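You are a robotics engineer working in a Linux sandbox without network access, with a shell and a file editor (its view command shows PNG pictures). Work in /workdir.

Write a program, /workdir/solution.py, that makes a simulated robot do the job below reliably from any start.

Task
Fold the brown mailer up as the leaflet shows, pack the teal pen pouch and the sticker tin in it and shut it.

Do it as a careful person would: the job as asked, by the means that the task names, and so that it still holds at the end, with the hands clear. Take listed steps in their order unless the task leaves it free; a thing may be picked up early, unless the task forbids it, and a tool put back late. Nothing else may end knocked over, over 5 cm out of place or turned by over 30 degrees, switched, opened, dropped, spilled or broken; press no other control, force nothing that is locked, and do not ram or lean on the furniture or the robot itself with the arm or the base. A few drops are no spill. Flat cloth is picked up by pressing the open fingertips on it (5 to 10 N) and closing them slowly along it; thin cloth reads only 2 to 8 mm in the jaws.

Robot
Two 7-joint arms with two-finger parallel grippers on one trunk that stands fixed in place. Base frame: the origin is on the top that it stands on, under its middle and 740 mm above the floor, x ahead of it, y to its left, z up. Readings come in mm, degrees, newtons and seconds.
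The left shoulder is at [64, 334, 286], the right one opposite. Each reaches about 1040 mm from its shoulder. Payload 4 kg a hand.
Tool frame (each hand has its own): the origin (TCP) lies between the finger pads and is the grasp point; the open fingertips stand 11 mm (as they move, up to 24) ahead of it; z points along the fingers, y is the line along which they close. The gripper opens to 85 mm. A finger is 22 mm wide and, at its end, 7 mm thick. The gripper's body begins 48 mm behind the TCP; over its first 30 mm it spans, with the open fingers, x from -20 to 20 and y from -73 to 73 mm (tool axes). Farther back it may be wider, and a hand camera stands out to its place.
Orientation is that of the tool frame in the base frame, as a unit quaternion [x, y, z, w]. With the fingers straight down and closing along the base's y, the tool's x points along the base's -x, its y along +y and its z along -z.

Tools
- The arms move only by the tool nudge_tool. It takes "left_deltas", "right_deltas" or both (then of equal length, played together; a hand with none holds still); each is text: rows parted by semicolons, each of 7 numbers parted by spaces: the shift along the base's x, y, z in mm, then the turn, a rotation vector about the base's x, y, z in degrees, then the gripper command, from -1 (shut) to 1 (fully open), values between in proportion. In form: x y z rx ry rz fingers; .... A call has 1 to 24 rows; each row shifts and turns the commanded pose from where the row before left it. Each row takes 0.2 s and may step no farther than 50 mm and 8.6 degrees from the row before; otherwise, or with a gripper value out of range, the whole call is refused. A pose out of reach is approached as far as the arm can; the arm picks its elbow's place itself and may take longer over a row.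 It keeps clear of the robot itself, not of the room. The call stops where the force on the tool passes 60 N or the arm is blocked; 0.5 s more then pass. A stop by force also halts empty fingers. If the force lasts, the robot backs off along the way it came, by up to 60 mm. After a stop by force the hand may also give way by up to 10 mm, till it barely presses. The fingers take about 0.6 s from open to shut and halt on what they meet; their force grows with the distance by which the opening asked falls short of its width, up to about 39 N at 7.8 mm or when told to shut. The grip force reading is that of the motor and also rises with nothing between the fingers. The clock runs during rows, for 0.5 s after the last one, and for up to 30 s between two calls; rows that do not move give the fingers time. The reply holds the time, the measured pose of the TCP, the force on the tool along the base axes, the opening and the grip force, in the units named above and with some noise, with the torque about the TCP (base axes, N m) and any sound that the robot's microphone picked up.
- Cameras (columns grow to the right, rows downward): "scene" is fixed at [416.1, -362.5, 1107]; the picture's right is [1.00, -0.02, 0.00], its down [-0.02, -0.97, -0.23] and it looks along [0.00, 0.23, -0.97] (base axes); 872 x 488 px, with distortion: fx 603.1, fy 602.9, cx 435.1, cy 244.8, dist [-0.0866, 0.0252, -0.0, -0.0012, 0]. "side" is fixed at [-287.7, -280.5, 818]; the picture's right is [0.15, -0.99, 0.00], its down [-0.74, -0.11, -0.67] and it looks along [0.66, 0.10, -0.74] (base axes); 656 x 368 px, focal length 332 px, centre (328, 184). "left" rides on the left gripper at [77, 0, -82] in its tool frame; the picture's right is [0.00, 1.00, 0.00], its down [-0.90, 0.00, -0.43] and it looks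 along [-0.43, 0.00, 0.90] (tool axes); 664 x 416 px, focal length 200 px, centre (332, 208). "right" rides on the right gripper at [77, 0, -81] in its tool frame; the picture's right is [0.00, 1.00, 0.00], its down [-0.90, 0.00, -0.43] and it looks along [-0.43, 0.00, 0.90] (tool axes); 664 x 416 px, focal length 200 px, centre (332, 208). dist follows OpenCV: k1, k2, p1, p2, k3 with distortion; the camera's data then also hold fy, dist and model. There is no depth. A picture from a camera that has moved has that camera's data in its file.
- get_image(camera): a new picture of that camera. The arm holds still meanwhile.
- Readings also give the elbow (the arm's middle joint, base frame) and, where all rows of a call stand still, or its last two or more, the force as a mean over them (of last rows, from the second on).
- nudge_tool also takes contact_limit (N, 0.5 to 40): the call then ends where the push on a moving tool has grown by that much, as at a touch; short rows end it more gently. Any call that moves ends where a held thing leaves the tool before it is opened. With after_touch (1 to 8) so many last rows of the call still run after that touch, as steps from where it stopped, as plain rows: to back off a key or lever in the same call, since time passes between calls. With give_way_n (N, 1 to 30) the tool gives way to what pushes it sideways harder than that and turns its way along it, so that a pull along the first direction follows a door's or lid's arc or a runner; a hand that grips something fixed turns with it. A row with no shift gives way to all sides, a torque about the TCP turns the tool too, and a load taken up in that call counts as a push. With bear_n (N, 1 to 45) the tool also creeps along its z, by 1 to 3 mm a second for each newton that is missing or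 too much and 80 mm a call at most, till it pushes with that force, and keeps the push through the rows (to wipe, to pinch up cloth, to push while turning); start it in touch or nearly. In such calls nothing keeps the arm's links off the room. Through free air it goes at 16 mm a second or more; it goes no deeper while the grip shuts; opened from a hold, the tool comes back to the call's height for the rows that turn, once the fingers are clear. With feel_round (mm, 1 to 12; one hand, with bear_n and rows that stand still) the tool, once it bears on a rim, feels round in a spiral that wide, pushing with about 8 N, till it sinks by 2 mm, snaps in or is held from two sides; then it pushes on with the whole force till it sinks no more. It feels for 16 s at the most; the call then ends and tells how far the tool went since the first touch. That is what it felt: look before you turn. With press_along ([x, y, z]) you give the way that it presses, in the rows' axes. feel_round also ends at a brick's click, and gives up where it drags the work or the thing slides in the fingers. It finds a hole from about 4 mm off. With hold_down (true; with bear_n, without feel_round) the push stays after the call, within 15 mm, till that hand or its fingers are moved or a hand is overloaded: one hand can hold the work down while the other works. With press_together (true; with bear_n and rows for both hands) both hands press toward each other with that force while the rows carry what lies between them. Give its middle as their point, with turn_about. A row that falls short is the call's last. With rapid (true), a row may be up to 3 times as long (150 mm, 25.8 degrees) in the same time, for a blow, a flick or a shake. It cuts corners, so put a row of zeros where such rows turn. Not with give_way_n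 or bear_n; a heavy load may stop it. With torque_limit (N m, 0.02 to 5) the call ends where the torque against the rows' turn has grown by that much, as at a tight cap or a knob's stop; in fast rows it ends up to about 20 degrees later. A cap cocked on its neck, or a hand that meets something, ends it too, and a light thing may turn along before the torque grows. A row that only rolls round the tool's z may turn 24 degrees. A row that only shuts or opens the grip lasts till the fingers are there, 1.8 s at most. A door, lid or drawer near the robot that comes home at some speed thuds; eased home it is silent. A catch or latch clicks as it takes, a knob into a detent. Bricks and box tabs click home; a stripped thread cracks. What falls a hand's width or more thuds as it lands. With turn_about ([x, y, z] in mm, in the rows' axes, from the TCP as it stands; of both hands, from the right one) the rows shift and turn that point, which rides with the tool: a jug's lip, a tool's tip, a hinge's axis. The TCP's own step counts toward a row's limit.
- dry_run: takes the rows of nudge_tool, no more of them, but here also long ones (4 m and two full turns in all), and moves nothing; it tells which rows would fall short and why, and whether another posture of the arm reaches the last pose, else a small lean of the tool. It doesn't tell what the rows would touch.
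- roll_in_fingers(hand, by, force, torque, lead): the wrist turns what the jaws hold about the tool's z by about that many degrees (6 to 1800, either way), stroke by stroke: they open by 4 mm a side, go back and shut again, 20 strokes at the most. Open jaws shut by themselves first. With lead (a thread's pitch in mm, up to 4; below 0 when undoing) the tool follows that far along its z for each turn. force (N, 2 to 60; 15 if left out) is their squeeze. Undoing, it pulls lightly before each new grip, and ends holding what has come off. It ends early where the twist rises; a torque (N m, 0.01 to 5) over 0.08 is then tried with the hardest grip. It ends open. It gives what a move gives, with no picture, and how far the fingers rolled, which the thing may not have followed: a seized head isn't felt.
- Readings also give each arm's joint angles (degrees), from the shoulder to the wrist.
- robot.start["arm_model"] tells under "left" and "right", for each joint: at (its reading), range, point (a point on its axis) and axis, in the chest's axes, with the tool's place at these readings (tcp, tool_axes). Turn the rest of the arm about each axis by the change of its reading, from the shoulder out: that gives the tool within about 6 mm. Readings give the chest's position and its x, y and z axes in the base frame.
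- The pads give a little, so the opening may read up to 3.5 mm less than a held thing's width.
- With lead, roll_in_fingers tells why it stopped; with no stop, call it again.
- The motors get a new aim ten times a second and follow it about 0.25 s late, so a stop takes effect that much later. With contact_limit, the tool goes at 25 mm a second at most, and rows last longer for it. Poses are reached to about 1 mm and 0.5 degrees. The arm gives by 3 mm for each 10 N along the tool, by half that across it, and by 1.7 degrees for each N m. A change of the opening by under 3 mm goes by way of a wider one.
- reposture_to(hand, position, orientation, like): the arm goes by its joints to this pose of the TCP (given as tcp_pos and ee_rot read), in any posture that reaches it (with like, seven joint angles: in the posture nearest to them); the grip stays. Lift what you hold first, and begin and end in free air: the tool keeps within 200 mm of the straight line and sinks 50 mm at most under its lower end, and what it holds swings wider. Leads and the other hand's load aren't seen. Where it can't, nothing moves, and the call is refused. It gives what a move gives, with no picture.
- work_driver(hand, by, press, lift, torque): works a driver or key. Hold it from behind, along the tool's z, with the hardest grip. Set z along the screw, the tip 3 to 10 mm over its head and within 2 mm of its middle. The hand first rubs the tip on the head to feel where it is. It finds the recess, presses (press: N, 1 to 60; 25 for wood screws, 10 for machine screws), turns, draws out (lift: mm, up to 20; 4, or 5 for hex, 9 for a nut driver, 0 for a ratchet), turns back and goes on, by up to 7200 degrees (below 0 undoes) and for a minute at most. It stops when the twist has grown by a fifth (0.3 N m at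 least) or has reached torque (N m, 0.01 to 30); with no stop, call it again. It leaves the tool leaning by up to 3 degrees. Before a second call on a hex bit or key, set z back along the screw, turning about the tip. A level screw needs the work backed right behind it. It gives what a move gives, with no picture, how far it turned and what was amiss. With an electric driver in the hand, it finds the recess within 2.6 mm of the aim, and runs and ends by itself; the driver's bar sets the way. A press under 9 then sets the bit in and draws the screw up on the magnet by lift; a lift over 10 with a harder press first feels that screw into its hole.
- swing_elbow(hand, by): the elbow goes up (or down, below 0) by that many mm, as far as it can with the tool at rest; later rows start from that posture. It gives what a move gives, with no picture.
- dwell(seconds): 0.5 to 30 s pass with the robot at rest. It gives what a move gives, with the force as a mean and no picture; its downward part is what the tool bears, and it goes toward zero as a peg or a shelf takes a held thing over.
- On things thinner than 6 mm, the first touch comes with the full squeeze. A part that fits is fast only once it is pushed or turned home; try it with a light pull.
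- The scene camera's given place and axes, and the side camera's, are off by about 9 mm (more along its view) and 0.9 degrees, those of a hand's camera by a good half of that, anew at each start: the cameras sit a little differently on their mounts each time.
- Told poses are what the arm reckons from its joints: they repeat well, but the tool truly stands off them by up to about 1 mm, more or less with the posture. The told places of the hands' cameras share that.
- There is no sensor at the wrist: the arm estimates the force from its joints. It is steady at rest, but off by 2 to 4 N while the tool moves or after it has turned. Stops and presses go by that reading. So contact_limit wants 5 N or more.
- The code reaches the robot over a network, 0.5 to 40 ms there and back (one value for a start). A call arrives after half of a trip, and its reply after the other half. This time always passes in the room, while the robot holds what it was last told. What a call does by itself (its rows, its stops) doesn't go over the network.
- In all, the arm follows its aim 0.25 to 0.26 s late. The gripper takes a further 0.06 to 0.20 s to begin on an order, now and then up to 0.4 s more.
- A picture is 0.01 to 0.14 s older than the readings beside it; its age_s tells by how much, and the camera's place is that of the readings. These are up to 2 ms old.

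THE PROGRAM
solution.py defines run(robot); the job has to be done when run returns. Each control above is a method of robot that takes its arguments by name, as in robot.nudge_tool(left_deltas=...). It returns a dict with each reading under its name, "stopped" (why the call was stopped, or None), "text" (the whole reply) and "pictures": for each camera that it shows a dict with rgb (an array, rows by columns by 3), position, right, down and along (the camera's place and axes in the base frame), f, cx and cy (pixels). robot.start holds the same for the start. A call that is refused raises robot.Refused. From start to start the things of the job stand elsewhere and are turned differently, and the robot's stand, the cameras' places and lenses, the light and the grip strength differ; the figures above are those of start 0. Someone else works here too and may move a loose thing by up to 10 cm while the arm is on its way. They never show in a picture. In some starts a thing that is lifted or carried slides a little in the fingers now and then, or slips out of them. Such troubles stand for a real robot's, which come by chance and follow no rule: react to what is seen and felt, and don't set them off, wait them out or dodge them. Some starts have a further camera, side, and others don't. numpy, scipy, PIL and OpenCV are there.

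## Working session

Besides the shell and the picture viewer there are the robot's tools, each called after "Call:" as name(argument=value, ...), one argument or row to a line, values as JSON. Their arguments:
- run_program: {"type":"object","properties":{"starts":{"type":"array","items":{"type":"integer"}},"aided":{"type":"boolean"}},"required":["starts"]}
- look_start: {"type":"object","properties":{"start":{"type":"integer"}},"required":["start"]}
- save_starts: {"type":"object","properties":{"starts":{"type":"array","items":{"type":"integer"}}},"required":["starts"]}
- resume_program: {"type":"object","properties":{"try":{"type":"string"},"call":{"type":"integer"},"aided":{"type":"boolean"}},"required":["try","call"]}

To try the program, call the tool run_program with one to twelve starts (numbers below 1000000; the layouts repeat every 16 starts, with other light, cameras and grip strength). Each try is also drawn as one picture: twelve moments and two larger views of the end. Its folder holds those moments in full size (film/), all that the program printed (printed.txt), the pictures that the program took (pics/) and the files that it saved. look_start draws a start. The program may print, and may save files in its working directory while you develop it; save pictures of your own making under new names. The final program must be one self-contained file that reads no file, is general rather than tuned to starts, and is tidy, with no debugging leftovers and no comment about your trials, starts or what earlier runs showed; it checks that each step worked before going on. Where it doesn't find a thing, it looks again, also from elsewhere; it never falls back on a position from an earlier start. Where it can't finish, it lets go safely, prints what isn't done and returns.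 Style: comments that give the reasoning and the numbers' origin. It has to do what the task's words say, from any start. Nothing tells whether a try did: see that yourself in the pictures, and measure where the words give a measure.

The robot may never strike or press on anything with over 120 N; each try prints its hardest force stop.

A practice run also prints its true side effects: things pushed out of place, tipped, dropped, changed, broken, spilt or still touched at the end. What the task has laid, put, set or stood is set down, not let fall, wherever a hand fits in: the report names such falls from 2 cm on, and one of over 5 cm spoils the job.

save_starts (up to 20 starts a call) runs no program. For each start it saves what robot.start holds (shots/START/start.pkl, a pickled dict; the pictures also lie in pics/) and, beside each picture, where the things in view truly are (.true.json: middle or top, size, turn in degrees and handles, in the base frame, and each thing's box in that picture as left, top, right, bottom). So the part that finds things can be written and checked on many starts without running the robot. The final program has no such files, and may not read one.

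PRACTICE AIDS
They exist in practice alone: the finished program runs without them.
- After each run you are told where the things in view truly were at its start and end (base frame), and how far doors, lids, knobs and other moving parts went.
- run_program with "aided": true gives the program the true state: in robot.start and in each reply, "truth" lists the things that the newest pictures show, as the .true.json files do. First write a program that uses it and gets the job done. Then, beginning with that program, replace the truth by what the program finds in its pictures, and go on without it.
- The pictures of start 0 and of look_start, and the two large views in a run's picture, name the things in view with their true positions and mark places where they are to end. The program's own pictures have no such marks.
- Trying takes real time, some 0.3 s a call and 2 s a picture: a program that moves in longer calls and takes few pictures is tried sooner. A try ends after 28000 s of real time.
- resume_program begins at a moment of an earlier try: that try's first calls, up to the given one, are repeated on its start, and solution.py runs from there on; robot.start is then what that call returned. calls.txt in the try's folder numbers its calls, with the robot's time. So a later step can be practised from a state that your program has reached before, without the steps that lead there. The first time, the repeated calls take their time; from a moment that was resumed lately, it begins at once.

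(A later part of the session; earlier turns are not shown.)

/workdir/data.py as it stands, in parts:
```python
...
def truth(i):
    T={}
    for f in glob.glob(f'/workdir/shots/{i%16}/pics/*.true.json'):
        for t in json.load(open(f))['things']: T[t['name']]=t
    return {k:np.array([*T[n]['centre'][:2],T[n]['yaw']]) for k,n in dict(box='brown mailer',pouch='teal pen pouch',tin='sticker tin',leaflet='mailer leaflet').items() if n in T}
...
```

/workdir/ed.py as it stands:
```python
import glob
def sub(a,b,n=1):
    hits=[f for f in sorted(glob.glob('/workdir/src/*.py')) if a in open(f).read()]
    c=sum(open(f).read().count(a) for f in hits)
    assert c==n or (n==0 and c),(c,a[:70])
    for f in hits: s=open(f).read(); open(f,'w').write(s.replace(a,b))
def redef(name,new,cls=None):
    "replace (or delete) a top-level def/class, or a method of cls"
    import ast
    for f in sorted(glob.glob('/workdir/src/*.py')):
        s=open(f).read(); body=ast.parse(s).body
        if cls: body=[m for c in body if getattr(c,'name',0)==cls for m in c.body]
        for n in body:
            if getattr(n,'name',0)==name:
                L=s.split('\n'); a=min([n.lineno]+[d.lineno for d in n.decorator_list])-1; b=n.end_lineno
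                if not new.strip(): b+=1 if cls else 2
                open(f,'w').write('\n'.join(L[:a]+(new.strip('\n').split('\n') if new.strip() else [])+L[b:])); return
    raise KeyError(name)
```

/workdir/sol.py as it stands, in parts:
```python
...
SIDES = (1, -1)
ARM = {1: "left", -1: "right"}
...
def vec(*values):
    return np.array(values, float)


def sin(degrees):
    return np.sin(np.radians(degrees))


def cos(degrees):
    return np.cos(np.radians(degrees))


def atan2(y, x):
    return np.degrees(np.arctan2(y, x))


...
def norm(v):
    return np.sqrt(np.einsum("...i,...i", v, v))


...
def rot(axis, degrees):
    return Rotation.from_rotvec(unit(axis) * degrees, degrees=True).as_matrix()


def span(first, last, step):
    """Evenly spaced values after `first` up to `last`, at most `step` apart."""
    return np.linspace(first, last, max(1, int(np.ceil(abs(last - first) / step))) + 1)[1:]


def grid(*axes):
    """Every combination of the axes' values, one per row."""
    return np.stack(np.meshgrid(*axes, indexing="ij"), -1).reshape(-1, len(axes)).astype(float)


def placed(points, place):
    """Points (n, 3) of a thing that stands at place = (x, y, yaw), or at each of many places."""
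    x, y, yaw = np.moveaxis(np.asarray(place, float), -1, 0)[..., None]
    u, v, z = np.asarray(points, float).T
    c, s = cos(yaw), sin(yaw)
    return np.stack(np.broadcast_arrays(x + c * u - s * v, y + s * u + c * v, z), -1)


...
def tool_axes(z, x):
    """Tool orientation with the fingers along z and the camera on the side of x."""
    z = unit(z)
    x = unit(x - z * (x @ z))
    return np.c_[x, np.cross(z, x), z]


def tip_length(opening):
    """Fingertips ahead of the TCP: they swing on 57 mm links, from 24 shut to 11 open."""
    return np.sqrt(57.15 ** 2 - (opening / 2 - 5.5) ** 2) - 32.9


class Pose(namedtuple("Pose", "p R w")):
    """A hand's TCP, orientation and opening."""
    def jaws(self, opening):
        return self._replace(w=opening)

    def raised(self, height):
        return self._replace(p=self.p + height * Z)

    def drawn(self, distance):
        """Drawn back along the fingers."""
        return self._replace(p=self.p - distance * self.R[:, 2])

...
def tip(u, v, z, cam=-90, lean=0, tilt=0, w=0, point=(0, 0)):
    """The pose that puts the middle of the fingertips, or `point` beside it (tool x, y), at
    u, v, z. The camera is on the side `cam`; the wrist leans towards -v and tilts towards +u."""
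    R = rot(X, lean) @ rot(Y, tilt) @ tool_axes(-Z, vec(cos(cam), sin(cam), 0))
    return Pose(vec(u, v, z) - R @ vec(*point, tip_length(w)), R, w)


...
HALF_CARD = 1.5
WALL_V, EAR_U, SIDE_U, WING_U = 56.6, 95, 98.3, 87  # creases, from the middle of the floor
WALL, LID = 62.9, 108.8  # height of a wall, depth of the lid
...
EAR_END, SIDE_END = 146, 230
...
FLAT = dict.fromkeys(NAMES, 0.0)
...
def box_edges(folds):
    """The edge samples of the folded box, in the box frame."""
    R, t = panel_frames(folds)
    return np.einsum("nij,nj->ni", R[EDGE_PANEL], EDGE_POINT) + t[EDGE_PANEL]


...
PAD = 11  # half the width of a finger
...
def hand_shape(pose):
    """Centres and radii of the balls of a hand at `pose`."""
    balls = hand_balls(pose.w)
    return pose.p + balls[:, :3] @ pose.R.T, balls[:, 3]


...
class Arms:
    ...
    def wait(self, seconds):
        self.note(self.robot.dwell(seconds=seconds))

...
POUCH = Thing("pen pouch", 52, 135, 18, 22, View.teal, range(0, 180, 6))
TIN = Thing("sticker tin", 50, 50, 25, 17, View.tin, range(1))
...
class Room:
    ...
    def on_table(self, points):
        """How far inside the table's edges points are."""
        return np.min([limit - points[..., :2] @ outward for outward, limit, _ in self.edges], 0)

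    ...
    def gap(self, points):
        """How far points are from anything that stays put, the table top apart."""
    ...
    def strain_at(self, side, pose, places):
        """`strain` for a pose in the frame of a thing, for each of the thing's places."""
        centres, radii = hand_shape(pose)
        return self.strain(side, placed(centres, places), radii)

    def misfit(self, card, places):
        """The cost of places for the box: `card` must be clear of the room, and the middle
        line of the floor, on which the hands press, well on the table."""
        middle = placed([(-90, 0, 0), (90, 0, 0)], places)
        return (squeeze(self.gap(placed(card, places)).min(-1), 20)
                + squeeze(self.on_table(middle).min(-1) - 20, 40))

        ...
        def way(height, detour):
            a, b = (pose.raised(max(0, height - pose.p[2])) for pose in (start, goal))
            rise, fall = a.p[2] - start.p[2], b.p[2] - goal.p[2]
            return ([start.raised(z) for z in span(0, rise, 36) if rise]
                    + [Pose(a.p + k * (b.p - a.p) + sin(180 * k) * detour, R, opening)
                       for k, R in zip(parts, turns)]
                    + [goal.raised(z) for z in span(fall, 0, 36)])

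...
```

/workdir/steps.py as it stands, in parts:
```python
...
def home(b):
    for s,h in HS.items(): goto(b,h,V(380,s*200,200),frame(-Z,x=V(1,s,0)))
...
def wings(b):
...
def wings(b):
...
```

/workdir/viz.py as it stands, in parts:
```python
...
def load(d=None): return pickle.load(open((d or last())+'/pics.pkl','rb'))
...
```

```bash
cd /workdir && grep -h "^pinch\|^hold \|^shut\|^seat\|^push" runs/01[6-9]*/printed.txt runs/02[0-8]*/printed.txt | cut -c1-150 | tail -40; cat runs/028*/printed.txt | cut -c1-200
```

```text
pinch l[95.7 86.  22.2] F[2 1 0] w3 m8 sw-49 rbe=90 306,0,2 y91 t0 
pinch r[-94.7  48.6  47.8] F[ 1 -2 -1] w3 m16 sw-25 rfe=75 lbe=90 331,-2,6 y90 t5 
hold r[-94.8  21.9  41.1] F[-2 -3 29] w3 m47 sw-48 
push l[239.4  -0.1   0.8] F[12 -1  5] w0 m16 sw-21 335,-2,2 y90 t0 
shut l[86.3 -7.2 41.6] F[-5  0 17] w53 m24 sw-10 rfe=94 rbe=109 riw=66
pinch r[-95.3  84.7  23.2] F[ 2 -2  0] w3 m9 sw-4 rfe=77 lfe=77 fw=83 rbe=86 lbe=90 306,-2,2 y90 t0 
pinch l[94.5 63.1 34.6] F[ 2 -4  1] w3 m17 sw7 rbe=90 346,-1,2 y91 t1 
pinch r[-94.6  45.   36.1] F[ 2 -2 -1] w3 m19 sw-8 lbe=89
hold r[-95.5  28.9  27.7] F[-1 -1 17] w3 m48 sw-21 
push l[239.9  -0.5   1.1] F[11 -1  0] w0 m19 sw-0 
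shut l[94.5 -5.4 29.6] F[ 3 -2  0] w3 m26 sw8 rfe=89 rbe=89
shut l[95.1 -4.8 32.2] F[ 2 -3  0] w9 m33 sw6 riw=122 350,-1,2 y90 t0 
shut l[94.8 -6.5 28.4] F[0 0 9] w10 m33 sw6 rwt=62 riw=118
push l[157.4  82.    0.8] F[14 -3  6] w0 m7 sw3 308,-2,2 y90 t0 
push r[-160.    83.1    0.9] F[-14  -3   1] w0 m6 sw-2 308,-4,2 y90 t0 
push l[  25.4 -131.3   -0.4] F[  5 -10  -1] w0 m47 sw10 r[-8.3 39.3  3.4] F[-1 -1 22] w86 m23 sw-5 
pinch l[133.5 -56.6  35.3] F[ 3 -1 -1] w3 m25 sw22 r[-132.6  -57.2   35. ] F[ 1 -2  1] w3 m24 sw-21 rfe=-0 fw=90 lfe=0
pinch r[-95.4  84.9  22.8] F[ 2  0 -1] w3 m9 sw-5 lbe=90 307,-4,2 y90 t0 
pinch l[94.7 62.8 34.7] F[ 4 -2  1] w3 m17 sw6 rbe=90
pinch r[-95.   45.5  35.4] F[ 2 -1 -1] w3 m19 sw-9 lbe=90
hold r[-95.7  29.3  27.1] F[-2 -2 16] w3 m47 sw-23 
push l[239.9  -0.1   0.9] F[11 -1  5] w0 m19 sw-0 
shut l[95.1 -4.  32.9] F[3 0 5] w14 m32 sw5 rwt=74 riw=98
shut l[94.7 -4.6 12.1] F[ 4 -2  1] w9 m32 sw4 rwt=70 riw=110
hold l[94.7 -4.6 12.1] F[ 5  1 10] w9 m32 sw4 
push r[-239.7    0.2    0.7] F[-6 -2  0] w0 m21 sw-1 bw=82
shut r[-95.5  -4.9  33.7] F[ 4 -2  1] w9 m33 sw-8 liw=111 lwt=69
shut r[-96.1  -4.6  11.7] F[-1 -1  0] w9 m33 sw-8 rwt=73 liw=111
hold l[94.6 -5.  30.4] F[ 5 -1 10] w10 m33 sw4 lbe=89 rwt=94 lfe=89 riw=87 row=90 rfe=90 bw=90 fw=87 347,-1,2 y91 t0 
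push r[-239.5    0.2    0.2] F[-8 -2  4] w0 m20 sw-1 bw=85 348,0,2 y91 t0 
shut r[-94.4  -5.9  14.5] F[ 1  0 10] w9 m33 sw-7 lwt=72 liw=108 348,-1,2 y91 t0 
seat r[-91.2  -5.8  66.7] F[-1  2 19] w0 m35 sw-7 lwt=89 liw=91
hold r[-94.7 -19.9  30.1] F[1 1 8] w10 m43 sw-8 
pinch l[ 34.8  68.6 196.9] F[4 0 0] w3 m28 sw-2 lid=2
pinch l[119.5  54.6 133.9] F[ 0 -4  3] w3 m9 sw1 r[-119.6   56.7  133. ] F[ 2 -2 -1] w3 m11 sw-2 llw=16 rlw=14 351,0,2 y90 t0 
pinch l[122.7  55.8 136.3] F[ 2 -2  1] w3 m15 sw-1 r[-122.1   56.1  136.6] F[ 2 -1 -2] w3 m16 sw1 lwt=88 lfe=90 tf=39 liw=91 low=90 llw=10 lbe=89 fw=8
box 356.4 -1.2 93.8
back r[-14.   74.4  41.3] F[-2  0  0] w80 m29 sw-42 lid=59 tf=30 llw=88 lwt=88 rlw=88 bw=86 rfe=90 lbe=90 liw=91 low=90 rwt=92 fw=87 lfe=90 row=90 riw=87 rbe=90 356,-1,2 y94 t0 
T70 l[ 10.2 -40.8 121.6] F[ 2 -4  4] w50 m38 sw3 lid=60 tf=60
T115 l[ 10.5 -17.4 110.6] F[ 4 -7  3] w43 m42 sw3 lid=57 tf=104 354,-1,2 y94 t0 
L68 l[ 10.4 -25.4  90.8] F[ 3 -4  4] w43 m27 sw6 lid=70 tf=106
L76 l[  9.5 -46.4  82.5] F[ 2 -2  0] w65 m45 sw-0 lid=79 tf=94 362,0,2 y94 t0 
83 l[  9.4 -49.2  73.5] F[1 0 4] w66 m45 sw0 lid=86 tf=90
90 l[  9.8 -50.5  63.7] F[ 2 -2  4] w66 m46 sw0 lid=94 tf=85 363,0,2 y94 t0 
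94 l[  9.8 -50.6  60.1] F[ 4 -1  6] w66 m46 sw0 lid=97 tf=82
rel 
30s 
```

```bash
cd /workdir
cat > src/60_stages.py <<'E'
# ---------------------------------------------------------------------------- the stages
#
# A crease keeps about half of the angle that it was folded to, and some 12 degrees more if it
# is held there for half a minute. A flat flap is lifted by friction: the side of the shut
# fingers pushes 3 to 5 mm into its edge (about 10 N) and follows the edge's arc.
# `s` is the side of the hand that leads; most stages can be done mirrored.

SET_TIME = 30


def outward(s):
    """The camera on the arm's own side, where it is out of the other hand's way."""
    return 90 * s - 90


def lookout(s):
    """From here a hand camera sees the open box."""
    return tip(s * 140, -10, 130, lean=5)


def lid_lookout(s):
    """From here a hand camera sees the standing lid."""
    return tip(s * 90, -130, 150, cam=outward(s), lean=40)


def lift_flap(job, s, finger, edge, bite):
    """Put the fingers down outside a flat flap's edge and push into it along the table."""
    job.move({s: [finger(edge + 7, 12), finger(edge + 7, -0.5)]})
    job.move({s: [finger(edge - bite, -1)]}, step=3)


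def fold_front_wall(job, s):
    def finger(out, z, lean=0):
        return tip(s * 26, -WALL_V - out, z, lean=lean, point=(-PAD, 0))  # beside the notch

    holder = tip(s * 26, 36, 3, cam=outward(-s), lean=-5)  # in line, so the blank doesn't spin
    job.reach({s: finger(WALL + 7, 90), -s: holder.raised(90)})
    job.press(-s, holder, 9)
    lift_flap(job, s, finger, WALL, 5)
    job.move({s: [finger(58 * cos(a) + 3 * sin(a), 58 * sin(a) - 1.5, a / 2) for a in span(0, 50, 5)]
              + [finger(28, 42, 25), finger(11, 45, 25)]
              + [finger(50 * cos(a - 2), 1.5 + 50 * sin(a - 2), 25) for a in span(80, 155, 8)]}, step=8)
    job.wait(SET_TIME)
    job.move({s: [finger(-7, 55, 25), finger(33, 70, 25)]}, step=15)
    job.move({s: [finger(WALL + 7, 100)], -s: [holder.raised(100)]})
    job.expect({"front": 88, ("front ear", 1): -7, ("front ear", -1): -7})


def fold_back_ear(job, s):
    """Fold a back ear right over while its wall still lies flat; it springs back upright."""
    def finger(out, z):
        return tip(s * (EAR_U + out), 82, z, cam=outward(s), lean=8, point=(-PAD, 0))

    holder = tip(-s * 70, 80, 4, cam=outward(-s), lean=10)
    job.reach({s: finger(58, 90), -s: holder.raised(90)})
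    job.press(-s, holder, 9)
    lift_flap(job, s, finger, EAR_END - EAR_U, 3.5)
    job.move({s: [finger(48 * cos(a) + 3 * sin(a), 48 * sin(a)) for a in span(0, 60, 6)]
              + [finger(13, 42), finger(0, 41), finger(-16, 38), finger(-34, 31), finger(-51, 22),
                 finger(-56, 12.5)]}, step=10)
    job.move({s: [finger(-56, 90)]})
    job.move({s: [finger(30, 100)], -s: [holder.raised(90)]})
    job.expect({("back ear", s): 86})


def fold_front_ears(job, _):
    """Pinch both front ears and turn them in together; their torques cancel."""
    def grip(s, angle):
        return tip(s * (EAR_U + 38 * cos(angle)), 38 * sin(angle) - WALL_V, 35,
                   cam=atan2(-sin(angle), -s * cos(angle)))

    start = {s: job.folds["front ear", s] for s in SIDES}
    job.reach({s: grip(s, start[s]).jaws(60).raised(75) for s in SIDES})
    job.pinch({s: grip(s, start[s]) for s in SIDES}, 60)
    job.move({s: [grip(s, a) for a in np.linspace(start[s], 150, 22)] for s in SIDES})
    job.wait(SET_TIME)
    job.move({s: [grip(s, a) for a in span(150, 90, 7.5)] for s in SIDES})
    job.let_go(SIDES)
    job.expect({("front ear", s): 89 for s in SIDES})


def raise_back_wall(job, s):
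    """Raise the back wall by its ears, hand over hand since a wrist can only lean so far.
    It would spring back, so hand s holds it until the other side has locked it."""
    def grip(side, angle, lean, height, depth):
        return tip(side * EAR_U, WALL_V + height * cos(angle) - depth * sin(angle),
                   HALF_CARD + height * sin(angle) + depth * cos(angle), lean=lean)

    job.reach({side: grip(side, 0, 0, 28, 22).jaws(50).raised(100) for side in SIDES})
    for side, angle, spot in ((s, 0, (28, 22)), (-s, 30, (22, 25)), (s, 60, (24, 27))):
        job.move({side: [grip(side, angle, 0, *spot).jaws(45).raised(60)]})
        job.pinch({side: grip(side, angle, 0, *spot)}, 45)
        if angle:
            job.let_go([-side])
        job.move({-side: [tip(-side * EAR_U, 10, 105, w=45)]})
        job.move({side: [grip(side, angle + lean, lean, *spot) for lean in span(0, 30, 5)]})
        job.expect({"back": angle + 30})
    job.move({s: [grip(s, 90, 30, *spot).raised(-5)]})  # 15 N keep the floor down
    roll_side(job, -s)
    job.let_go([s])


def fold_other_side(job, s):
    holder = tip(-s * EAR_U, -5, 30, lean=8)
    job.reach({s: lookout(s), -s: holder.jaws(40).raised(70)})
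    job.pinch({-s: holder}, 40)
    job.move({-s: [holder.raised(-4)]})
    roll_side(job, s)
    job.let_go([-s])


def roll_side(job, s):
    """Roll a side flap over the ears, down inside the box and into the floor's slots."""
    def finger(out, z):
        return tip(s * (SIDE_U + out), 0, z, cam=outward(s), lean=8, point=(-PAD, 0))

    def fork(u, z, w=50, tilt=15):
        """Open fingers, the inner one's tip at u, z."""
        return tip(s * u, -5, z, lean=8, tilt=s * tilt, w=w, point=(0, s * w / 2))

    # Lifting the whole flap bends it at its narrow top, so its end stays off the table.
    job.reach({s: finger(139, 100)})
    lift_flap(job, s, finger, SIDE_END - SIDE_U, 4)
    angles = np.r_[span(0, 30, 3), span(30, 90, 5)]
    radii = np.interp(angles, (0, 30, 90), (127.5, 120, 93))
    job.move({s: [finger(r * cos(a), r * sin(a)) for a, r in zip(angles, radii)]})
    job.move({s: [finger(100, 95), finger(120, 110), fork(222, 110)]}, step=20)
    job.expect({("outer", s): 12, ("top", s): 38, ("inner", s): 2})

    # The inner finger gets under that end, sweeps it over the ears and pushes it down inside.
    job.move({s: [fork(222, 52)]})
    job.move({s: [fork(*spot) for spot in ((205, 56), (180, 75), (150, 84), (120, 86), (80, 80), (56, 72))]},
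             step=10)
    job.move({s: [fork(55, 50), fork(53, 32, 48, 0)]}, step=5.5, turn=3)
    # The outer finger stays at the outer wall while the inner one draws the flap's foot to it.
    job.move({s: [fork(u, max(12, 80 - 0.9 * u), 101 - u, 0) for u in span(54, 90, 4)]
              + [fork(90, 12, 10, 0).jaws(0)]})
    job.move({s: [fork(90, 12, 10, 0).jaws(8)]})
    job.move({s: [fork(77, 12, 36, 0)]})
    job.move({s: [fork(77, 78, 36, 0)]})
    # The tabs now stand over their slots; 20 N on the top drive them home.
    job.press(s, tip(s * 93, -5, 66, lean=8), 8)
    job.move({s: [tip(s * 93, -5, 110, lean=8)]})
    job.expect({("outer", s): 90, ("top", s): 90, ("inner", s): 90, ("front ear", s): 90,
                ("back ear", s): 90})


def pack_pouch(job, s):
    job.reach({side: lookout(side) for side in SIDES})
    job.pack(POUCH, 2 * HALF_CARD, (90, -90))


def pack_tin(job, s):
    """The tin goes on the pouch, which leaves the way free for the wings and the tuck flap."""
    job.reach({side: lookout(side) for side in SIDES})
    job.pack(TIN, 2 * HALF_CARD + POUCH.height, (0,))


def on_lid(slope, along, inside):
    """v and z of a point `along` the lid from its hinge and `inside` of its plane, when the lid
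    has come down by `slope` from upright."""
    return 60 - along * sin(slope) - inside * cos(slope), 64.4 + along * cos(slope) - inside * sin(slope)


def lid_slope(folds):
    return folds["back"] + folds["lid"] - 90


def crease_tuck(job, s):
    def grip(slope, angle):
        return tip(s * 35, *on_lid(slope, LID + 24 * cos(angle), 24 * sin(angle)), cam=outward(s),
                   lean=slope + angle)

    holder = tip(-s * EAR_U, -20, 30, lean=15)
    job.reach({s: grip(-4, 0).jaws(70).drawn(66), -s: holder.jaws(40).raised(65)})
    job.pinch({-s: holder}, 40)
    job.move({-s: [holder.raised(-4)]})
    job.pinch({s: grip(-4, 0)}, 70)
    # The lid is tipped back meanwhile, which saves the wrist 17 degrees of lean.
    job.move({s: [grip(-4 - 0.2 * a, a) for a in span(0, 85, 5)]
              + [grip(13 - 0.4 * a, a) for a in span(85, 45, 5)]})
    job.let_go([s])
    job.let_go([-s])
    job.expect({"tuck": 39})


def fold_wings(job, s):
    """Turn both wings in and lower the lid by them until they are inside the box. Then one
    hand takes over and holds the lid low until it stays half shut and traps the wings."""
    def grip(side, angle, slope):
        out = vec(side * cos(angle), -sin(angle), 0)
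        R = rot(X, slope) @ tool_axes(-cos(10) * Z - sin(10) * out, out)
        spot = vec(side * (WING_U + 36 * cos(angle)), *on_lid(slope, 72, 36 * sin(angle)))
        return Pose(spot, R, 0).drawn(tip_length(0))

    def finger(slope, above=HALF_CARD):
        return tip(s * 30, *on_lid(slope, 75, -above), cam=outward(s), lean=8, point=(0, -s * 7))

    job.reach({side: grip(side, 10, -2).jaws(70).drawn(60) for side in SIDES})
    job.pinch({side: grip(side, 10, -2) for side in SIDES}, 70)
    job.move({side: [grip(side, a, -2) for a in span(10, 98, 5)]
              + [grip(side, min(98, 103 - slope / 4), slope) for slope in span(-2, 48, 5)]
              for side in SIDES})
    job.let_go([s])
    job.move({s: [tip(s * 150, -70, 190, lean=20), tip(s * 120, 10, 190, cam=outward(s), lean=8),
                  tip(s * 30, 5, 190, cam=outward(s), lean=8), finger(48, 12)]})
    job.move({s: [finger(49)]}, step=3)
    job.let_go([-s])
    job.move({-s: [tip(-s * 130, -140, 130, lean=40)]})
    job.move({s: [finger(slope) for slope in span(49, 72, 4)]}, step=3)
    job.wait(SET_TIME)
    job.move({s: [finger(slope) for slope in span(72, 36, 6)] + [finger(36).raised(50)]})
    job.expect({"lid": 59, "back": 86, "tuck": 30, ("wing", 1): 88, ("wing", -1): 88})


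def shut_lid(job, s):
    """One finger curls the tuck flap in behind the front wall, then the other one of the same
    hand presses the lid down. The second hand stands behind the box as a stop."""
    def curl(slope, angle, radius, lean, w):
        spot = on_lid(slope, LID + radius * cos(angle - 2), radius * sin(angle - 2))
        return tip(s * 10, *spot, cam=outward(s), lean=lean, w=w, point=(0, s * w / 2))

    def push(slope, lean, w):
        return tip(s * 10, *on_lid(slope, 78, -HALF_CARD), cam=outward(s), lean=lean, w=w,
                   point=(0, -s * w / 2))

    def stop(v, z):
        return tip(-s * 15, v, z, cam=90, w=80)

    slope = lid_slope(job.folds) - 3
    job.reach({s: curl(slope - 12, 20, 42, 25, 50), -s: stop(85, 170)})
    job.move({-s: [stop(85, 40)]})
    job.move({-s: [stop(73.5, 40)]}, step=4)
    job.move({s: [curl(slope, a, 42, 25, 50) for a in span(23, 70, 5)]
              + [curl(slope, 70 + a, 42 - a / 4, 25, 50 - a / 5) for a in span(0, 45, 5)]})
    job.move({s: [curl(slope + k * (67 - slope), 115, 30, 25 + 15 * k, 41) for k in span(0, 1, 0.2)]})
    job.move({s: [push(69 + k, 40 - 5 * k, 44 + 3 * k) for k in range(8)]})
    job.move({s: [push(83, 5, 65), push(88, 5, 65)]}, step=3)
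    job.move({s: [push(88, 5, 65).raised(60)], -s: [stop(90, 40)]})
    job.move({-s: [stop(90, 130)]})
    job.expect({"lid": 92, "tuck": 86})


def stands(*creases, least=80):
    """The check that creases have kept enough of their angle."""
    return lambda job: all(job.folds[name] >= least for name in creases)


Stage = namedtuple("Stage", "name work sides done")
STAGES = [
    Stage("fold the front wall", fold_front_wall, SIDES, stands("front")),
    *(Stage(f"fold the {ARM[s]} back ear", fold_back_ear, (s,), stands(("back ear", s), least=72))
      for s in SIDES),
    Stage("fold the front ears", fold_front_ears, (1,), stands(("front ear", 1), ("front ear", -1), least=72)),
    Stage("raise the back wall", raise_back_wall, SIDES, stands("back", least=70)),
    *(Stage(f"fold the {ARM[s]} side", fold_other_side, (s,), stands(("top", s))) for s in SIDES),
    Stage("pack the pen pouch", pack_pouch, (1,), lambda job: POUCH in job.packed),
    Stage("pack the sticker tin", pack_tin, (1,), lambda job: TIN in job.packed),
    Stage("crease the tuck flap", crease_tuck, SIDES, stands("tuck", least=25)),
    Stage("fold the wings in", fold_wings, SIDES, stands("lid", least=48)),
    Stage("shut the lid", shut_lid, SIDES, stands("lid", least=86)),
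]


E
python3 - <<'E'
import ed
ed.redef('Rehearsal','''
class Rehearsal:
    """Stands in for the Job while a stage is run dry, and notes the room that it takes."""

    def __init__(self, stage, side, folds):
        self.folds = dict(folds)
        self.poses = []
        self.card = box_edges(folds)[::3]
        stage.work(self, side)

    def move(self, paths, **_):
        for side, poses in paths.items():
            for pose in poses:
                if not any(s == side and norm(hand_shape(pose)[0] - hand_shape(known)[0]).max() < 25
                           for s, known in self.poses):
                    self.poses.append((side, pose))

    def reach(self, poses, *_):
        self.move({side: [pose] for side, pose in poses.items()})

    pinch = reach

    def press(self, side, pose, _):
        self.move({side: [pose]})

    def expect(self, folds):
        before = dict(self.folds)
        for part in (0.1, 0.5, 1):
            self.folds.update({name: before[name] + part * (folds[name] - before[name]) for name in folds})
            self.card = np.unique(np.vstack([self.card, box_edges(self.folds)[::3]]).round(), axis=0)

    def skip(self, *_):
        return True

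    let_go = wait = pack = skip

    def cost(self, room, places):
        """The stage's cost for each place of the box."""
        cost = room.misfit(self.card, places)
        fit = cost < 3
        strain = np.max([room.strain_at(side, pose, places[fit]) for side, pose in self.poses], 0)
        cost[fit] += strain
        return np.where(fit, cost, 1000)

    def footprint(self):
        """Balls for all that comes low enough to touch a thing lying on the table."""
        hands = [np.column_stack(hand_shape(pose)) for _, pose in self.poses]
        balls = np.vstack([np.c_[self.card, np.zeros(len(self.card))], *hands])
        return balls[balls[:, 2] - balls[:, 3] < 40]
''')
E
./mk; cat > t1.py <<'E'
from data import *
from sol import *
import time,sys
from multiprocessing import Pool
R=pickle.load(open('rooms2.pkl','rb'))
t=time.time(); reh={}; folds=FLAT
for st in STAGES:
    for s in st.sides: reh[st.name,s]=Rehearsal(st,s,folds)
    folds=reh[st.name,s].folds
print(time.time()-t,[len(r.poses) for r in reh.values()],[len(r.card) for r in reh.values()])
places=grid(np.arange(180,601,12),np.arange(-300,301,20),np.arange(50,131,10))
def f(i):
    room=R[i][0]; t=time.time(); C={k:r.cost(room,places) for k,r in reh.items()}; return C,time.time()-t
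with Pool(6) as p: out=p.map(f,range(16))
pickle.dump((places,[o[0] for o in out]),open('/tmp/costs.pkl','wb'))
for i,(C,t) in enumerate(out):
    c=[np.min([C[st.name,s] for s in st.sides],0) for st in STAGES]
    tot=np.sum(c,0); k=tot.argmin()
    print(i,'%.0fs'%t,[int(e[1]) for e in R[i][0].edges],'best each',' '.join('%.2f'%x.min() for x in c),'| one place',places[k],' '.join('%.1f'%x[k] for x in c))
E
nproc; python3 t1.py
```

```text
2
0.3206808567047119 [11, 11, 10, 10, 18, 47, 47, 22, 22, 2, 2, 12, 12, 42, 42, 16, 16] [367, 367, 290, 291, 311, 1427, 1465, 418, 467, 280, 280, 303, 303, 550, 550, 465, 465]
Still running in the background as job /tmp/bash_jobs.1000/307ff5309b2d (pid 3824).
```

```bash
top -bn1 | head -15; free -m; kill -- -$(cat /tmp/bash_jobs.1000/307ff5309b2d/pid); cat /sys/fs/cgroup/memory.max 2>/dev/null
```

```text
top - 23:48:55 up  2:44,  0 users,  load average: 0.41, 0.35, 0.40
Tasks: 82 total, 1 running, 81 sleep, 0 d-sleep, 0 stopped, 0 zombie
%Cpu(s):  2.3 us,  2.3 sy,  0.0 ni, 93.0 id,  0.0 wa,  0.0 hi,  0.0 si,  2.3 st 
MiB Mem :   3987.2 total,   3390.0 free,    586.0 used,    228.3 buff/cache     
MiB Swap:      0.0 total,      0.0 free,      0.0 used.   3401.3 avail Mem 

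  PID USER      PR  NI    VIRT    RES    SHR S  %CPU  %MEM     TIME+ COMMAND
    1 root      10 -10   65436  13384   9944 S   0.0   0.3   0:27.72 process_a+
    2 root      20   0       0      0      0 S   0.0   0.0   0:00.00 kthreadd
    3 root      20   0       0      0      0 S   0.0   0.0   0:00.00 pool_work+
    4 root       0 -20       0      0      0 I   0.0   0.0   0:00.00 kworker/R+
    5 root       0 -20       0      0      0 I   0.0   0.0   0:00.00 kworker/R+
    6 root       0 -20       0      0      0 I   0.0   0.0   0:00.00 kworker/R+
    7 root       0 -20       0      0      0 I   0.0   0.0   0:00.00 kworker/R+
    8 root       0 -20       0      0      0 I   0.0   0.0   0:00.00 kworker/R+
               total        used        free      shared  buff/cache   available
Mem:            3987         586        3389          13         228        3401
Swap:              0           0           0
```

```bash
cd /workdir; python3 - <<'E'
import ed
ed.sub('''        self.card = box_edges(folds)[::3]
        stage.work(self, side)
''','''        self.card = thinned(box_edges(folds))
        stage.work(self, side)
''')
ed.sub('''self.card = np.unique(np.vstack([self.card, box_edges(self.folds)[::3]]).round(), axis=0)''','''self.card = thinned(np.vstack([self.card, box_edges(self.folds)]))''')
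ed.sub('''def arm_line(side''','''def thinned(points):
    """The outermost point in each cell of a coarse grid."""
    points = points[np.argsort(-norm(points[:, :2]))]
    cells = np.c_[points[:, :2] // 25, np.digitize(points[:, 2], (4, 40))]
    return points[np.unique(cells, axis=0, return_index=True)[1]]


def arm_line(side''')
ed.redef('cost','''
    def cost(self, room, places):
        """The stage's cost for each place of the box."""
        if len(places) > 500:  # in parts, to save memory
            return np.concatenate([self.cost(room, part) for part in np.array_split(places, 2)])
        cost = room.misfit(self.card, places)
        fit = cost < 3
        cost[fit] += np.max([room.strain_at(side, pose, places[fit]) for side, pose in self.poses], 0)
        return np.where(fit, cost, 1000)
''','Rehearsal')
E
./mk; sed -i 's/^with Pool(6) as p: out=p.map(f,range(16))/out=[f(i) for i in range(16)]/' t1.py; OMP_NUM_THREADS=1 timeout 500 python3 t1.py
```

```text
0.35500597953796387 [11, 11, 10, 10, 18, 47, 47, 22, 22, 2, 2, 12, 12, 42, 42, 16, 16] [186, 186, 146, 148, 160, 342, 342, 124, 130, 64, 64, 76, 76, 100, 100, 80, 80]
0 15s [1048, 448, 239, 392] best each 0.00 0.00 0.00 0.00 0.00 0.00 0.00 0.00 0.00 0.00 0.00 0.00 | one place [ 384. -200.  110.] 0.3 0.7 0.5 0.0 0.0 0.1 0.0 0.0 0.0 0.0 0.3 0.0
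1 9s [392, 448, 448, 832] best each 0.00 0.00 0.00 0.00 0.00 0.00 0.00 0.00 0.00 0.00 0.00 0.00 | one place [336.   0.  90.] 0.2 0.0 0.0 0.0 0.2 0.0 0.0 0.0 0.0 0.0 0.0 0.0
2 14s [832, 392, 448, 448] best each 0.00 0.00 0.00 0.00 0.00 0.00 0.00 0.00 0.00 0.00 0.00 0.00 | one place [396. 220.  70.] 0.3 0.5 0.7 0.0 0.0 0.0 0.2 0.0 0.0 0.0 0.6 0.0
3 10s [392, 552, 423, 728] best each 0.00 0.00 0.00 0.00 0.00 0.00 0.00 0.00 0.00 0.00 0.00 0.00 | one place [336.   0.  90.] 0.2 0.0 0.0 0.0 0.2 0.0 0.0 0.0 0.0 0.0 0.0 0.0
4 10s [392, 552, 448, 728] best each 0.00 0.00 0.00 0.00 0.00 0.00 0.00 0.00 0.00 0.00 0.00 0.00 | one place [336.   0.  90.] 0.2 0.0 0.0 0.0 0.2 0.0 0.0 0.0 0.0 0.0 0.0 0.0
5 9s [392, 648, 448, 624] best each 0.00 0.00 0.00 0.00 0.00 0.00 0.00 0.00 0.00 0.00 0.00 0.00 | one place [336.   0.  90.] 0.2 0.0 0.0 0.0 0.2 0.0 0.0 0.0 0.0 0.0 0.0 0.0
6 7s [344, 600, 503, 680] best each 0.00 0.01 0.01 0.00 0.76 0.00 0.00 0.00 0.00 0.00 0.02 0.00 | one place [288.  80.  80.] 0.4 1.2 0.2 0.1 2.0 0.1 1.2 0.1 0.1 0.1 0.2 0.1
7 8s [344, 696, 495, 576] best each 0.00 0.01 0.01 0.00 0.76 0.00 0.00 0.00 0.00 0.00 0.02 0.00 | one place [288.  80.  80.] 0.4 1.2 0.2 0.1 2.0 0.1 1.2 0.1 0.1 0.1 0.2 0.1
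8 7s [344, 704, 504, 576] best each 0.00 0.01 0.01 0.00 0.76 0.00 0.00 0.00 0.00 0.00 0.02 0.00 | one place [288.  80.  80.] 0.4 1.2 0.2 0.1 2.0 0.1 1.2 0.1 0.1 0.1 0.2 0.1
9 8s [384, 448, 463, 832] best each 0.00 0.00 0.00 0.00 0.02 0.00 0.00 0.00 0.00 0.00 0.00 0.00 | one place [336.   0.  90.] 0.2 0.0 0.0 0.0 0.2 0.0 0.0 0.0 0.0 0.1 0.0 0.0
10 8s [400, 648, 447, 632] best each 0.00 0.00 0.00 0.00 0.00 0.00 0.00 0.00 0.00 0.00 0.00 0.00 | one place [348. -40.  90.] 0.1 0.0 0.0 0.0 0.0 0.0 0.0 0.0 0.0 0.0 0.0 0.0
11 8s [392, 448, 448, 832] best each 0.00 0.00 0.00 0.00 0.00 0.00 0.00 0.00 0.00 0.00 0.00 0.00 | one place [336.   0.  90.] 0.2 0.0 0.0 0.0 0.2 0.0 0.0 0.0 0.0 0.0 0.0 0.0
12 8s [392, 744, 447, 536] best each 0.00 0.00 0.00 0.00 0.00 0.00 0.00 0.00 0.00 0.00 0.00 0.00 | one place [336.   0.  90.] 0.2 0.0 0.0 0.0 0.2 0.0 0.0 0.0 0.0 0.0 0.0 0.0
13 8s [392, 448, 448, 832] best each 0.00 0.00 0.00 0.00 0.00 0.00 0.00 0.00 0.00 0.00 0.00 0.00 | one place [336.   0.  90.] 0.2 0.0 0.0 0.0 0.2 0.0 0.0 0.0 0.0 0.0 0.0 0.0
14 11s [744, 832, 96, 448] best each 0.02 0.01 0.00 0.00 0.00 0.00 0.00 0.00 0.00 0.00 0.30 0.00 | one place [324. -80. 100.] 3.3 0.1 0.1 0.0 0.7 0.2 1.2 0.0 0.0 0.7 19.9 0.6
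15 9s [392, 656, 455, 632] best each 0.00 0.00 0.00 0.00 0.00 0.00 0.00 0.00 0.00 0.00 0.00 0.00 | one place [336.   0.  90.] 0.2 0.0 0.0 0.0 0.2 0.0 0.0 0.0 0.0 0.0 0.0 0.0
```

```bash
cd /workdir && cat > t2.py <<'E'
from data import *
from sol import *
R=pickle.load(open('rooms2.pkl','rb')); places,CC=pickle.load(open('/tmp/costs.pkl','rb'))
folds=FLAT; reh={}
for st in STAGES:
    for s in st.sides: reh[st.name,s]=Rehearsal(st,s,folds)
    folds=reh[st.name,s].folds
room=R[6][0]
for s in SIDES:
  c=CC[6]['raise the back wall',s]; r=reh['raise the back wall',s]
  for k in np.argsort(c)[:5]:
    p=places[k:k+1]; st=[room.strain_at(sd,po,p)[0] for sd,po in r.poses]; j=np.argmax(st)
    print(s,p[0],'%.2f'%c[k],'gap %.0f'%room.gap(placed(r.card,p)).min(),'on',room.on_table(placed([(-90,0,0),(90,0,0)],p[0])),'strain %.2f'%st[j],r.poses[j][0],r.poses[j][1].p)
for i in range(16):
    T=truth(i); print(i,T['box'],T.get('pouch'),T.get('tin'))
E
python3 t2.py
```

```text
1 [252. -40. 130.] 0.76 gap 5 on [ 34.1 149.9] strain 0.05 -1 [-95.   63.2  58.1]
1 [264. -40. 130.] 0.91 gap 12 on [ 22.1 137.9] strain 0.01 -1 [-95.   63.2  58.1]
1 [240. -40. 130.] 1.40 gap -1 on [ 46.1 161.9] strain 0.14 -1 [-95.   63.2  58.1]
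1 [ 300. -100.  100.] 1.52 gap 22 on [28.4 59.6] strain 1.03 -1 [-95.   63.2  58.1]
1 [276. -60. 120.] 1.55 gap 3 on [ 23. 113.] strain 0.15 -1 [-95.   63.2  58.1]
-1 [252.  40.  50.] 0.76 gap 5 on [149.9  34.1] strain 0.05 1 [95.  63.2 58.1]
-1 [264.  40.  50.] 0.91 gap 12 on [137.9  22.1] strain 0.01 1 [95.  63.2 58.1]
-1 [240.  40.  50.] 1.40 gap -1 on [161.9  46.1] strain 0.14 1 [95.  63.2 58.1]
-1 [300. 100.  80.] 1.52 gap 22 on [59.6 28.4] strain 1.03 1 [95.  63.2 58.1]
-1 [276.  60.  60.] 1.55 gap 3 on [113.  23.] strain 0.15 1 [95.  63.2 58.1]
0 [ 431. -230.  -29.] [  18. -120.   90.] [822. -46. 119.]
1 [ 252. -183.  125.] [ 182. -568.  -44.] [260.  86.  59.]
2 [248. 216. 168.] [ 652.  155. -116.] [ 17. 133. 137.]
3 [ 206. -102.   56.] [ 265. -399.  -36.] [ 62. 220. -25.]
4 [227. -31.  73.] [ 267. -419.   74.] [101. 224. -22.]
5 [215.  11.  65.] [ 196. -263.  156.] [ 214.  285. -171.]
6 [241.  21.  95.] [ 196. -338. -106.] [ 80. 234. -87.]
7 [186.  14.  86.] [   8. -208.   74.] [ 226.  372. -145.]
8 [202.  75. 116.] [ 155. -310.    9.] [ 214.  342. -158.]
9 [ 217. -244.   80.] [ 206. -594. -146.] [ 109.   46. -131.]
10 [220. -52. 100.] [ 231. -424.  -42.] [ 217.  341. -146.]
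11 [ 254. -154.  115.] [ 228. -517.  -48.] [145. 171. 133.]
12 [244. 123. 116.] [ 200. -290. -169.] [ 254.  371. -120.]
13 [ 232. -146.  102.] [ 177. -606.  -32.] [120. 110.  75.]
14 [138. 160. 129.] [ 72. 545. 164.] [  37. -133. -142.]
15 [253.  16. 121.] [ 186. -298.   10.] [270. 236.  99.]
```

```bash
cd /workdir && df -h . | tail -1; du -sh runs; ls runs/021*/pics | head -20; ls runs/021*/pics | wc -l; cat runs/021*/pics/$(ls runs/021*/pics | grep json | sed -n 7p) | head -c 700; echo; head -5 runs/021*/calls.txt | cut -c1-200; grep -n "truth" lib.py; python3 - <<'E'
import json,glob
for t in json.load(open(glob.glob('/workdir/shots/4/pics/*scene.true.json')[0]))['things']: print(str(t)[:230])
E
```

```text
/dev/vda        252G  2.1G   80G   3% /
578M	runs
000_left.json
000_left.png
000_right.json
000_right.png
000_scene.json
000_scene.png
000_side.json
000_side.png
005_scene.json
005_scene.png
006_left.json
006_left.png
012_scene.json
012_scene.png
013_left.json
013_left.png
051_scene.json
051_scene.png
052_left.json
052_left.png
34
{"position": [352.2, -101.3, 1039.5], "right": [-0.0098, 1.0, 0.0], "down": [0.9882, 0.0097, -0.1529], "along": [-0.1529, -0.0015, -0.9882], "f": 539.9, "cx": 435.1, "cy": 244.8, "fy": 539.8, "dist": [-0.0866, 0.0252, -0.0, -0.0012, 0], "model": "radial", "age_s": 0.045}
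1 11.2 s reposture_to
2 22.6 s reposture_to
3 22.6 s get_image
4 22.6 s get_image
5 24.6 s nudge_tool
23:        for t in r.get('truth',[]): s.T[t['name'].replace('brown mailer ','')]=t
63:            if not(k in('stopped','text','clock','truth','pictures') or k.startswith(('left_','right_','chest')) or 'joints allow' in k or 'so far' in k or k.startswith('stopped')): print('   >>',k,':',v)
69:        r=s.robot.get_image(camera=c); s.note(r); p=r['pictures'][c]; p['name']=c; p['tools']={h:s.pose(h) for h in H}; p['width']={h:s.r[h+'_width'] for h in H}; p['truth']=r.get('truth'); s.pics.append(p); return p
{'name': 'brown mailer', 'centre': [227.0, -31.0, 2.0], 'size': [196.0, 113.0, 3.0], 'yaw': 73.0, 'tilt': 0, 'foot_top_z': [0.0, 3.0], 'box': [415, 229, 529, 316]}
{'name': 'teal pen pouch', 'centre': [267.0, -419.0, 11.0], 'size': [52.0, 135.0, 22.0], 'yaw': 74.0, 'tilt': 0, 'foot_top_z': [0.0, 22.0], 'box': [249, 252, 295, 323]}
{'name': 'brown mailer inside', 'top': [223.0, -30.0, 3.0], 'size': [152.0, 86.0], 'yaw': 73.0}
{'name': 'sticker tin', 'centre': [101.0, 224.0, 9.0], 'size': [50.0, 50.0, 17.0], 'yaw': -22.0, 'tilt': 0, 'foot_top_z': [0.0, 17.0], 'box': [588, 198, 616, 224]}
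{'name': 'brown mailer right front ear', 'centre': [345.0, 58.0, 2.0], 'handles': [[347.0, 78.0, 2.0]], 'moves': 'turns', 'axis': [0.96, -0.29, 0.0], 'pivot': [340.0, 34.0, 2.0], 'now': -0.0, 'shut_open': [90.0, 0.0], 'box': [502,
{'name': 'brown mailer right wall top', 'centre': [275.0, 127.0, 2.0], 'moves': 'turns', 'axis': [0.96, -0.29, 0.0], 'pivot': [274.0, 123.0, 2.0], 'now': 0.0, 'shut_open': [90.0, 0.0], 'box': [545, 271, 563, 325]}
{'name': 'brown mailer right inner wall', 'centre': [285.0, 159.0, 2.0], 'handles': [[292.0, 182.0, 2.0]], 'moves': 'turns', 'axis': [0.96, -0.29, 0.0], 'pivot': [276.0, 130.0, 2.0], 'now': 0.0, 'shut_open': [90.0, 0.0], 'box': [5
{'name': 'brown mailer right outer wall', 'centre': [265.0, 93.0, 2.0], 'moves': 'turns', 'axis': [0.96, -0.29, 0.0], 'pivot': [256.0, 63.0, 2.0], 'now': -0.0, 'shut_open': [90.0, 0.0], 'box': [512, 260, 561, 326]}
{'name': 'brown mailer front wall', 'centre': [311.0, -57.0, 2.0], 'moves': 'turns', 'axis': [-0.29, -0.96, 0.0], 'pivot': [281.0, -48.0, 2.0], 'now': 0.0, 'shut_open': [90.0, 0.0], 'box': [407, 284, 511, 347]}
{'name': 'brown mailer left front ear', 'centre': [275.0, -171.0, 2.0], 'handles': [[266.0, -189.0, 2.0]], 'moves': 'turns', 'axis': [-0.96, 0.29, 0.0], 'pivot': [285.0, -148.0, 2.0], 'now': -0.0, 'shut_open': [90.0, 0.0], 'box': 
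{'name': 'brown mailer right back ear', 'centre': [179.0, 109.0, 2.0], 'handles': [[189.0, 126.0, 2.0]], 'moves': 'turns', 'axis': [0.96, -0.29, 0.0], 'pivot': [170.0, 85.0, 2.0], 'now': 0.0, 'shut_open': [90.0, 0.0], 'box': [529,
{'name': 'brown mailer left inner wall', 'centre': [170.0, -222.0, 2.0], 'handles': [[163.0, -244.0, 2.0]], 'moves': 'turns', 'axis': [-0.96, 0.29, 0.0], 'pivot': [179.0, -192.0, 2.0], 'now': 0.0, 'shut_open': [90.0, 0.0], 'box': 
{'name': 'brown mailer left wall top', 'centre': [179.0, -189.0, 2.0], 'moves': 'turns', 'axis': [-0.96, 0.29, 0.0], 'pivot': [181.0, -186.0, 2.0], 'now': 0.0, 'shut_open': [90.0, 0.0], 'box': [383, 220, 402, 272]}
{'name': 'brown mailer left outer wall', 'centre': [190.0, -156.0, 2.0], 'moves': 'turns', 'axis': [-0.96, 0.29, 0.0], 'pivot': [199.0, -125.0, 2.0], 'now': -0.0, 'shut_open': [90.0, 0.0], 'box': [384, 219, 433, 283]}
```

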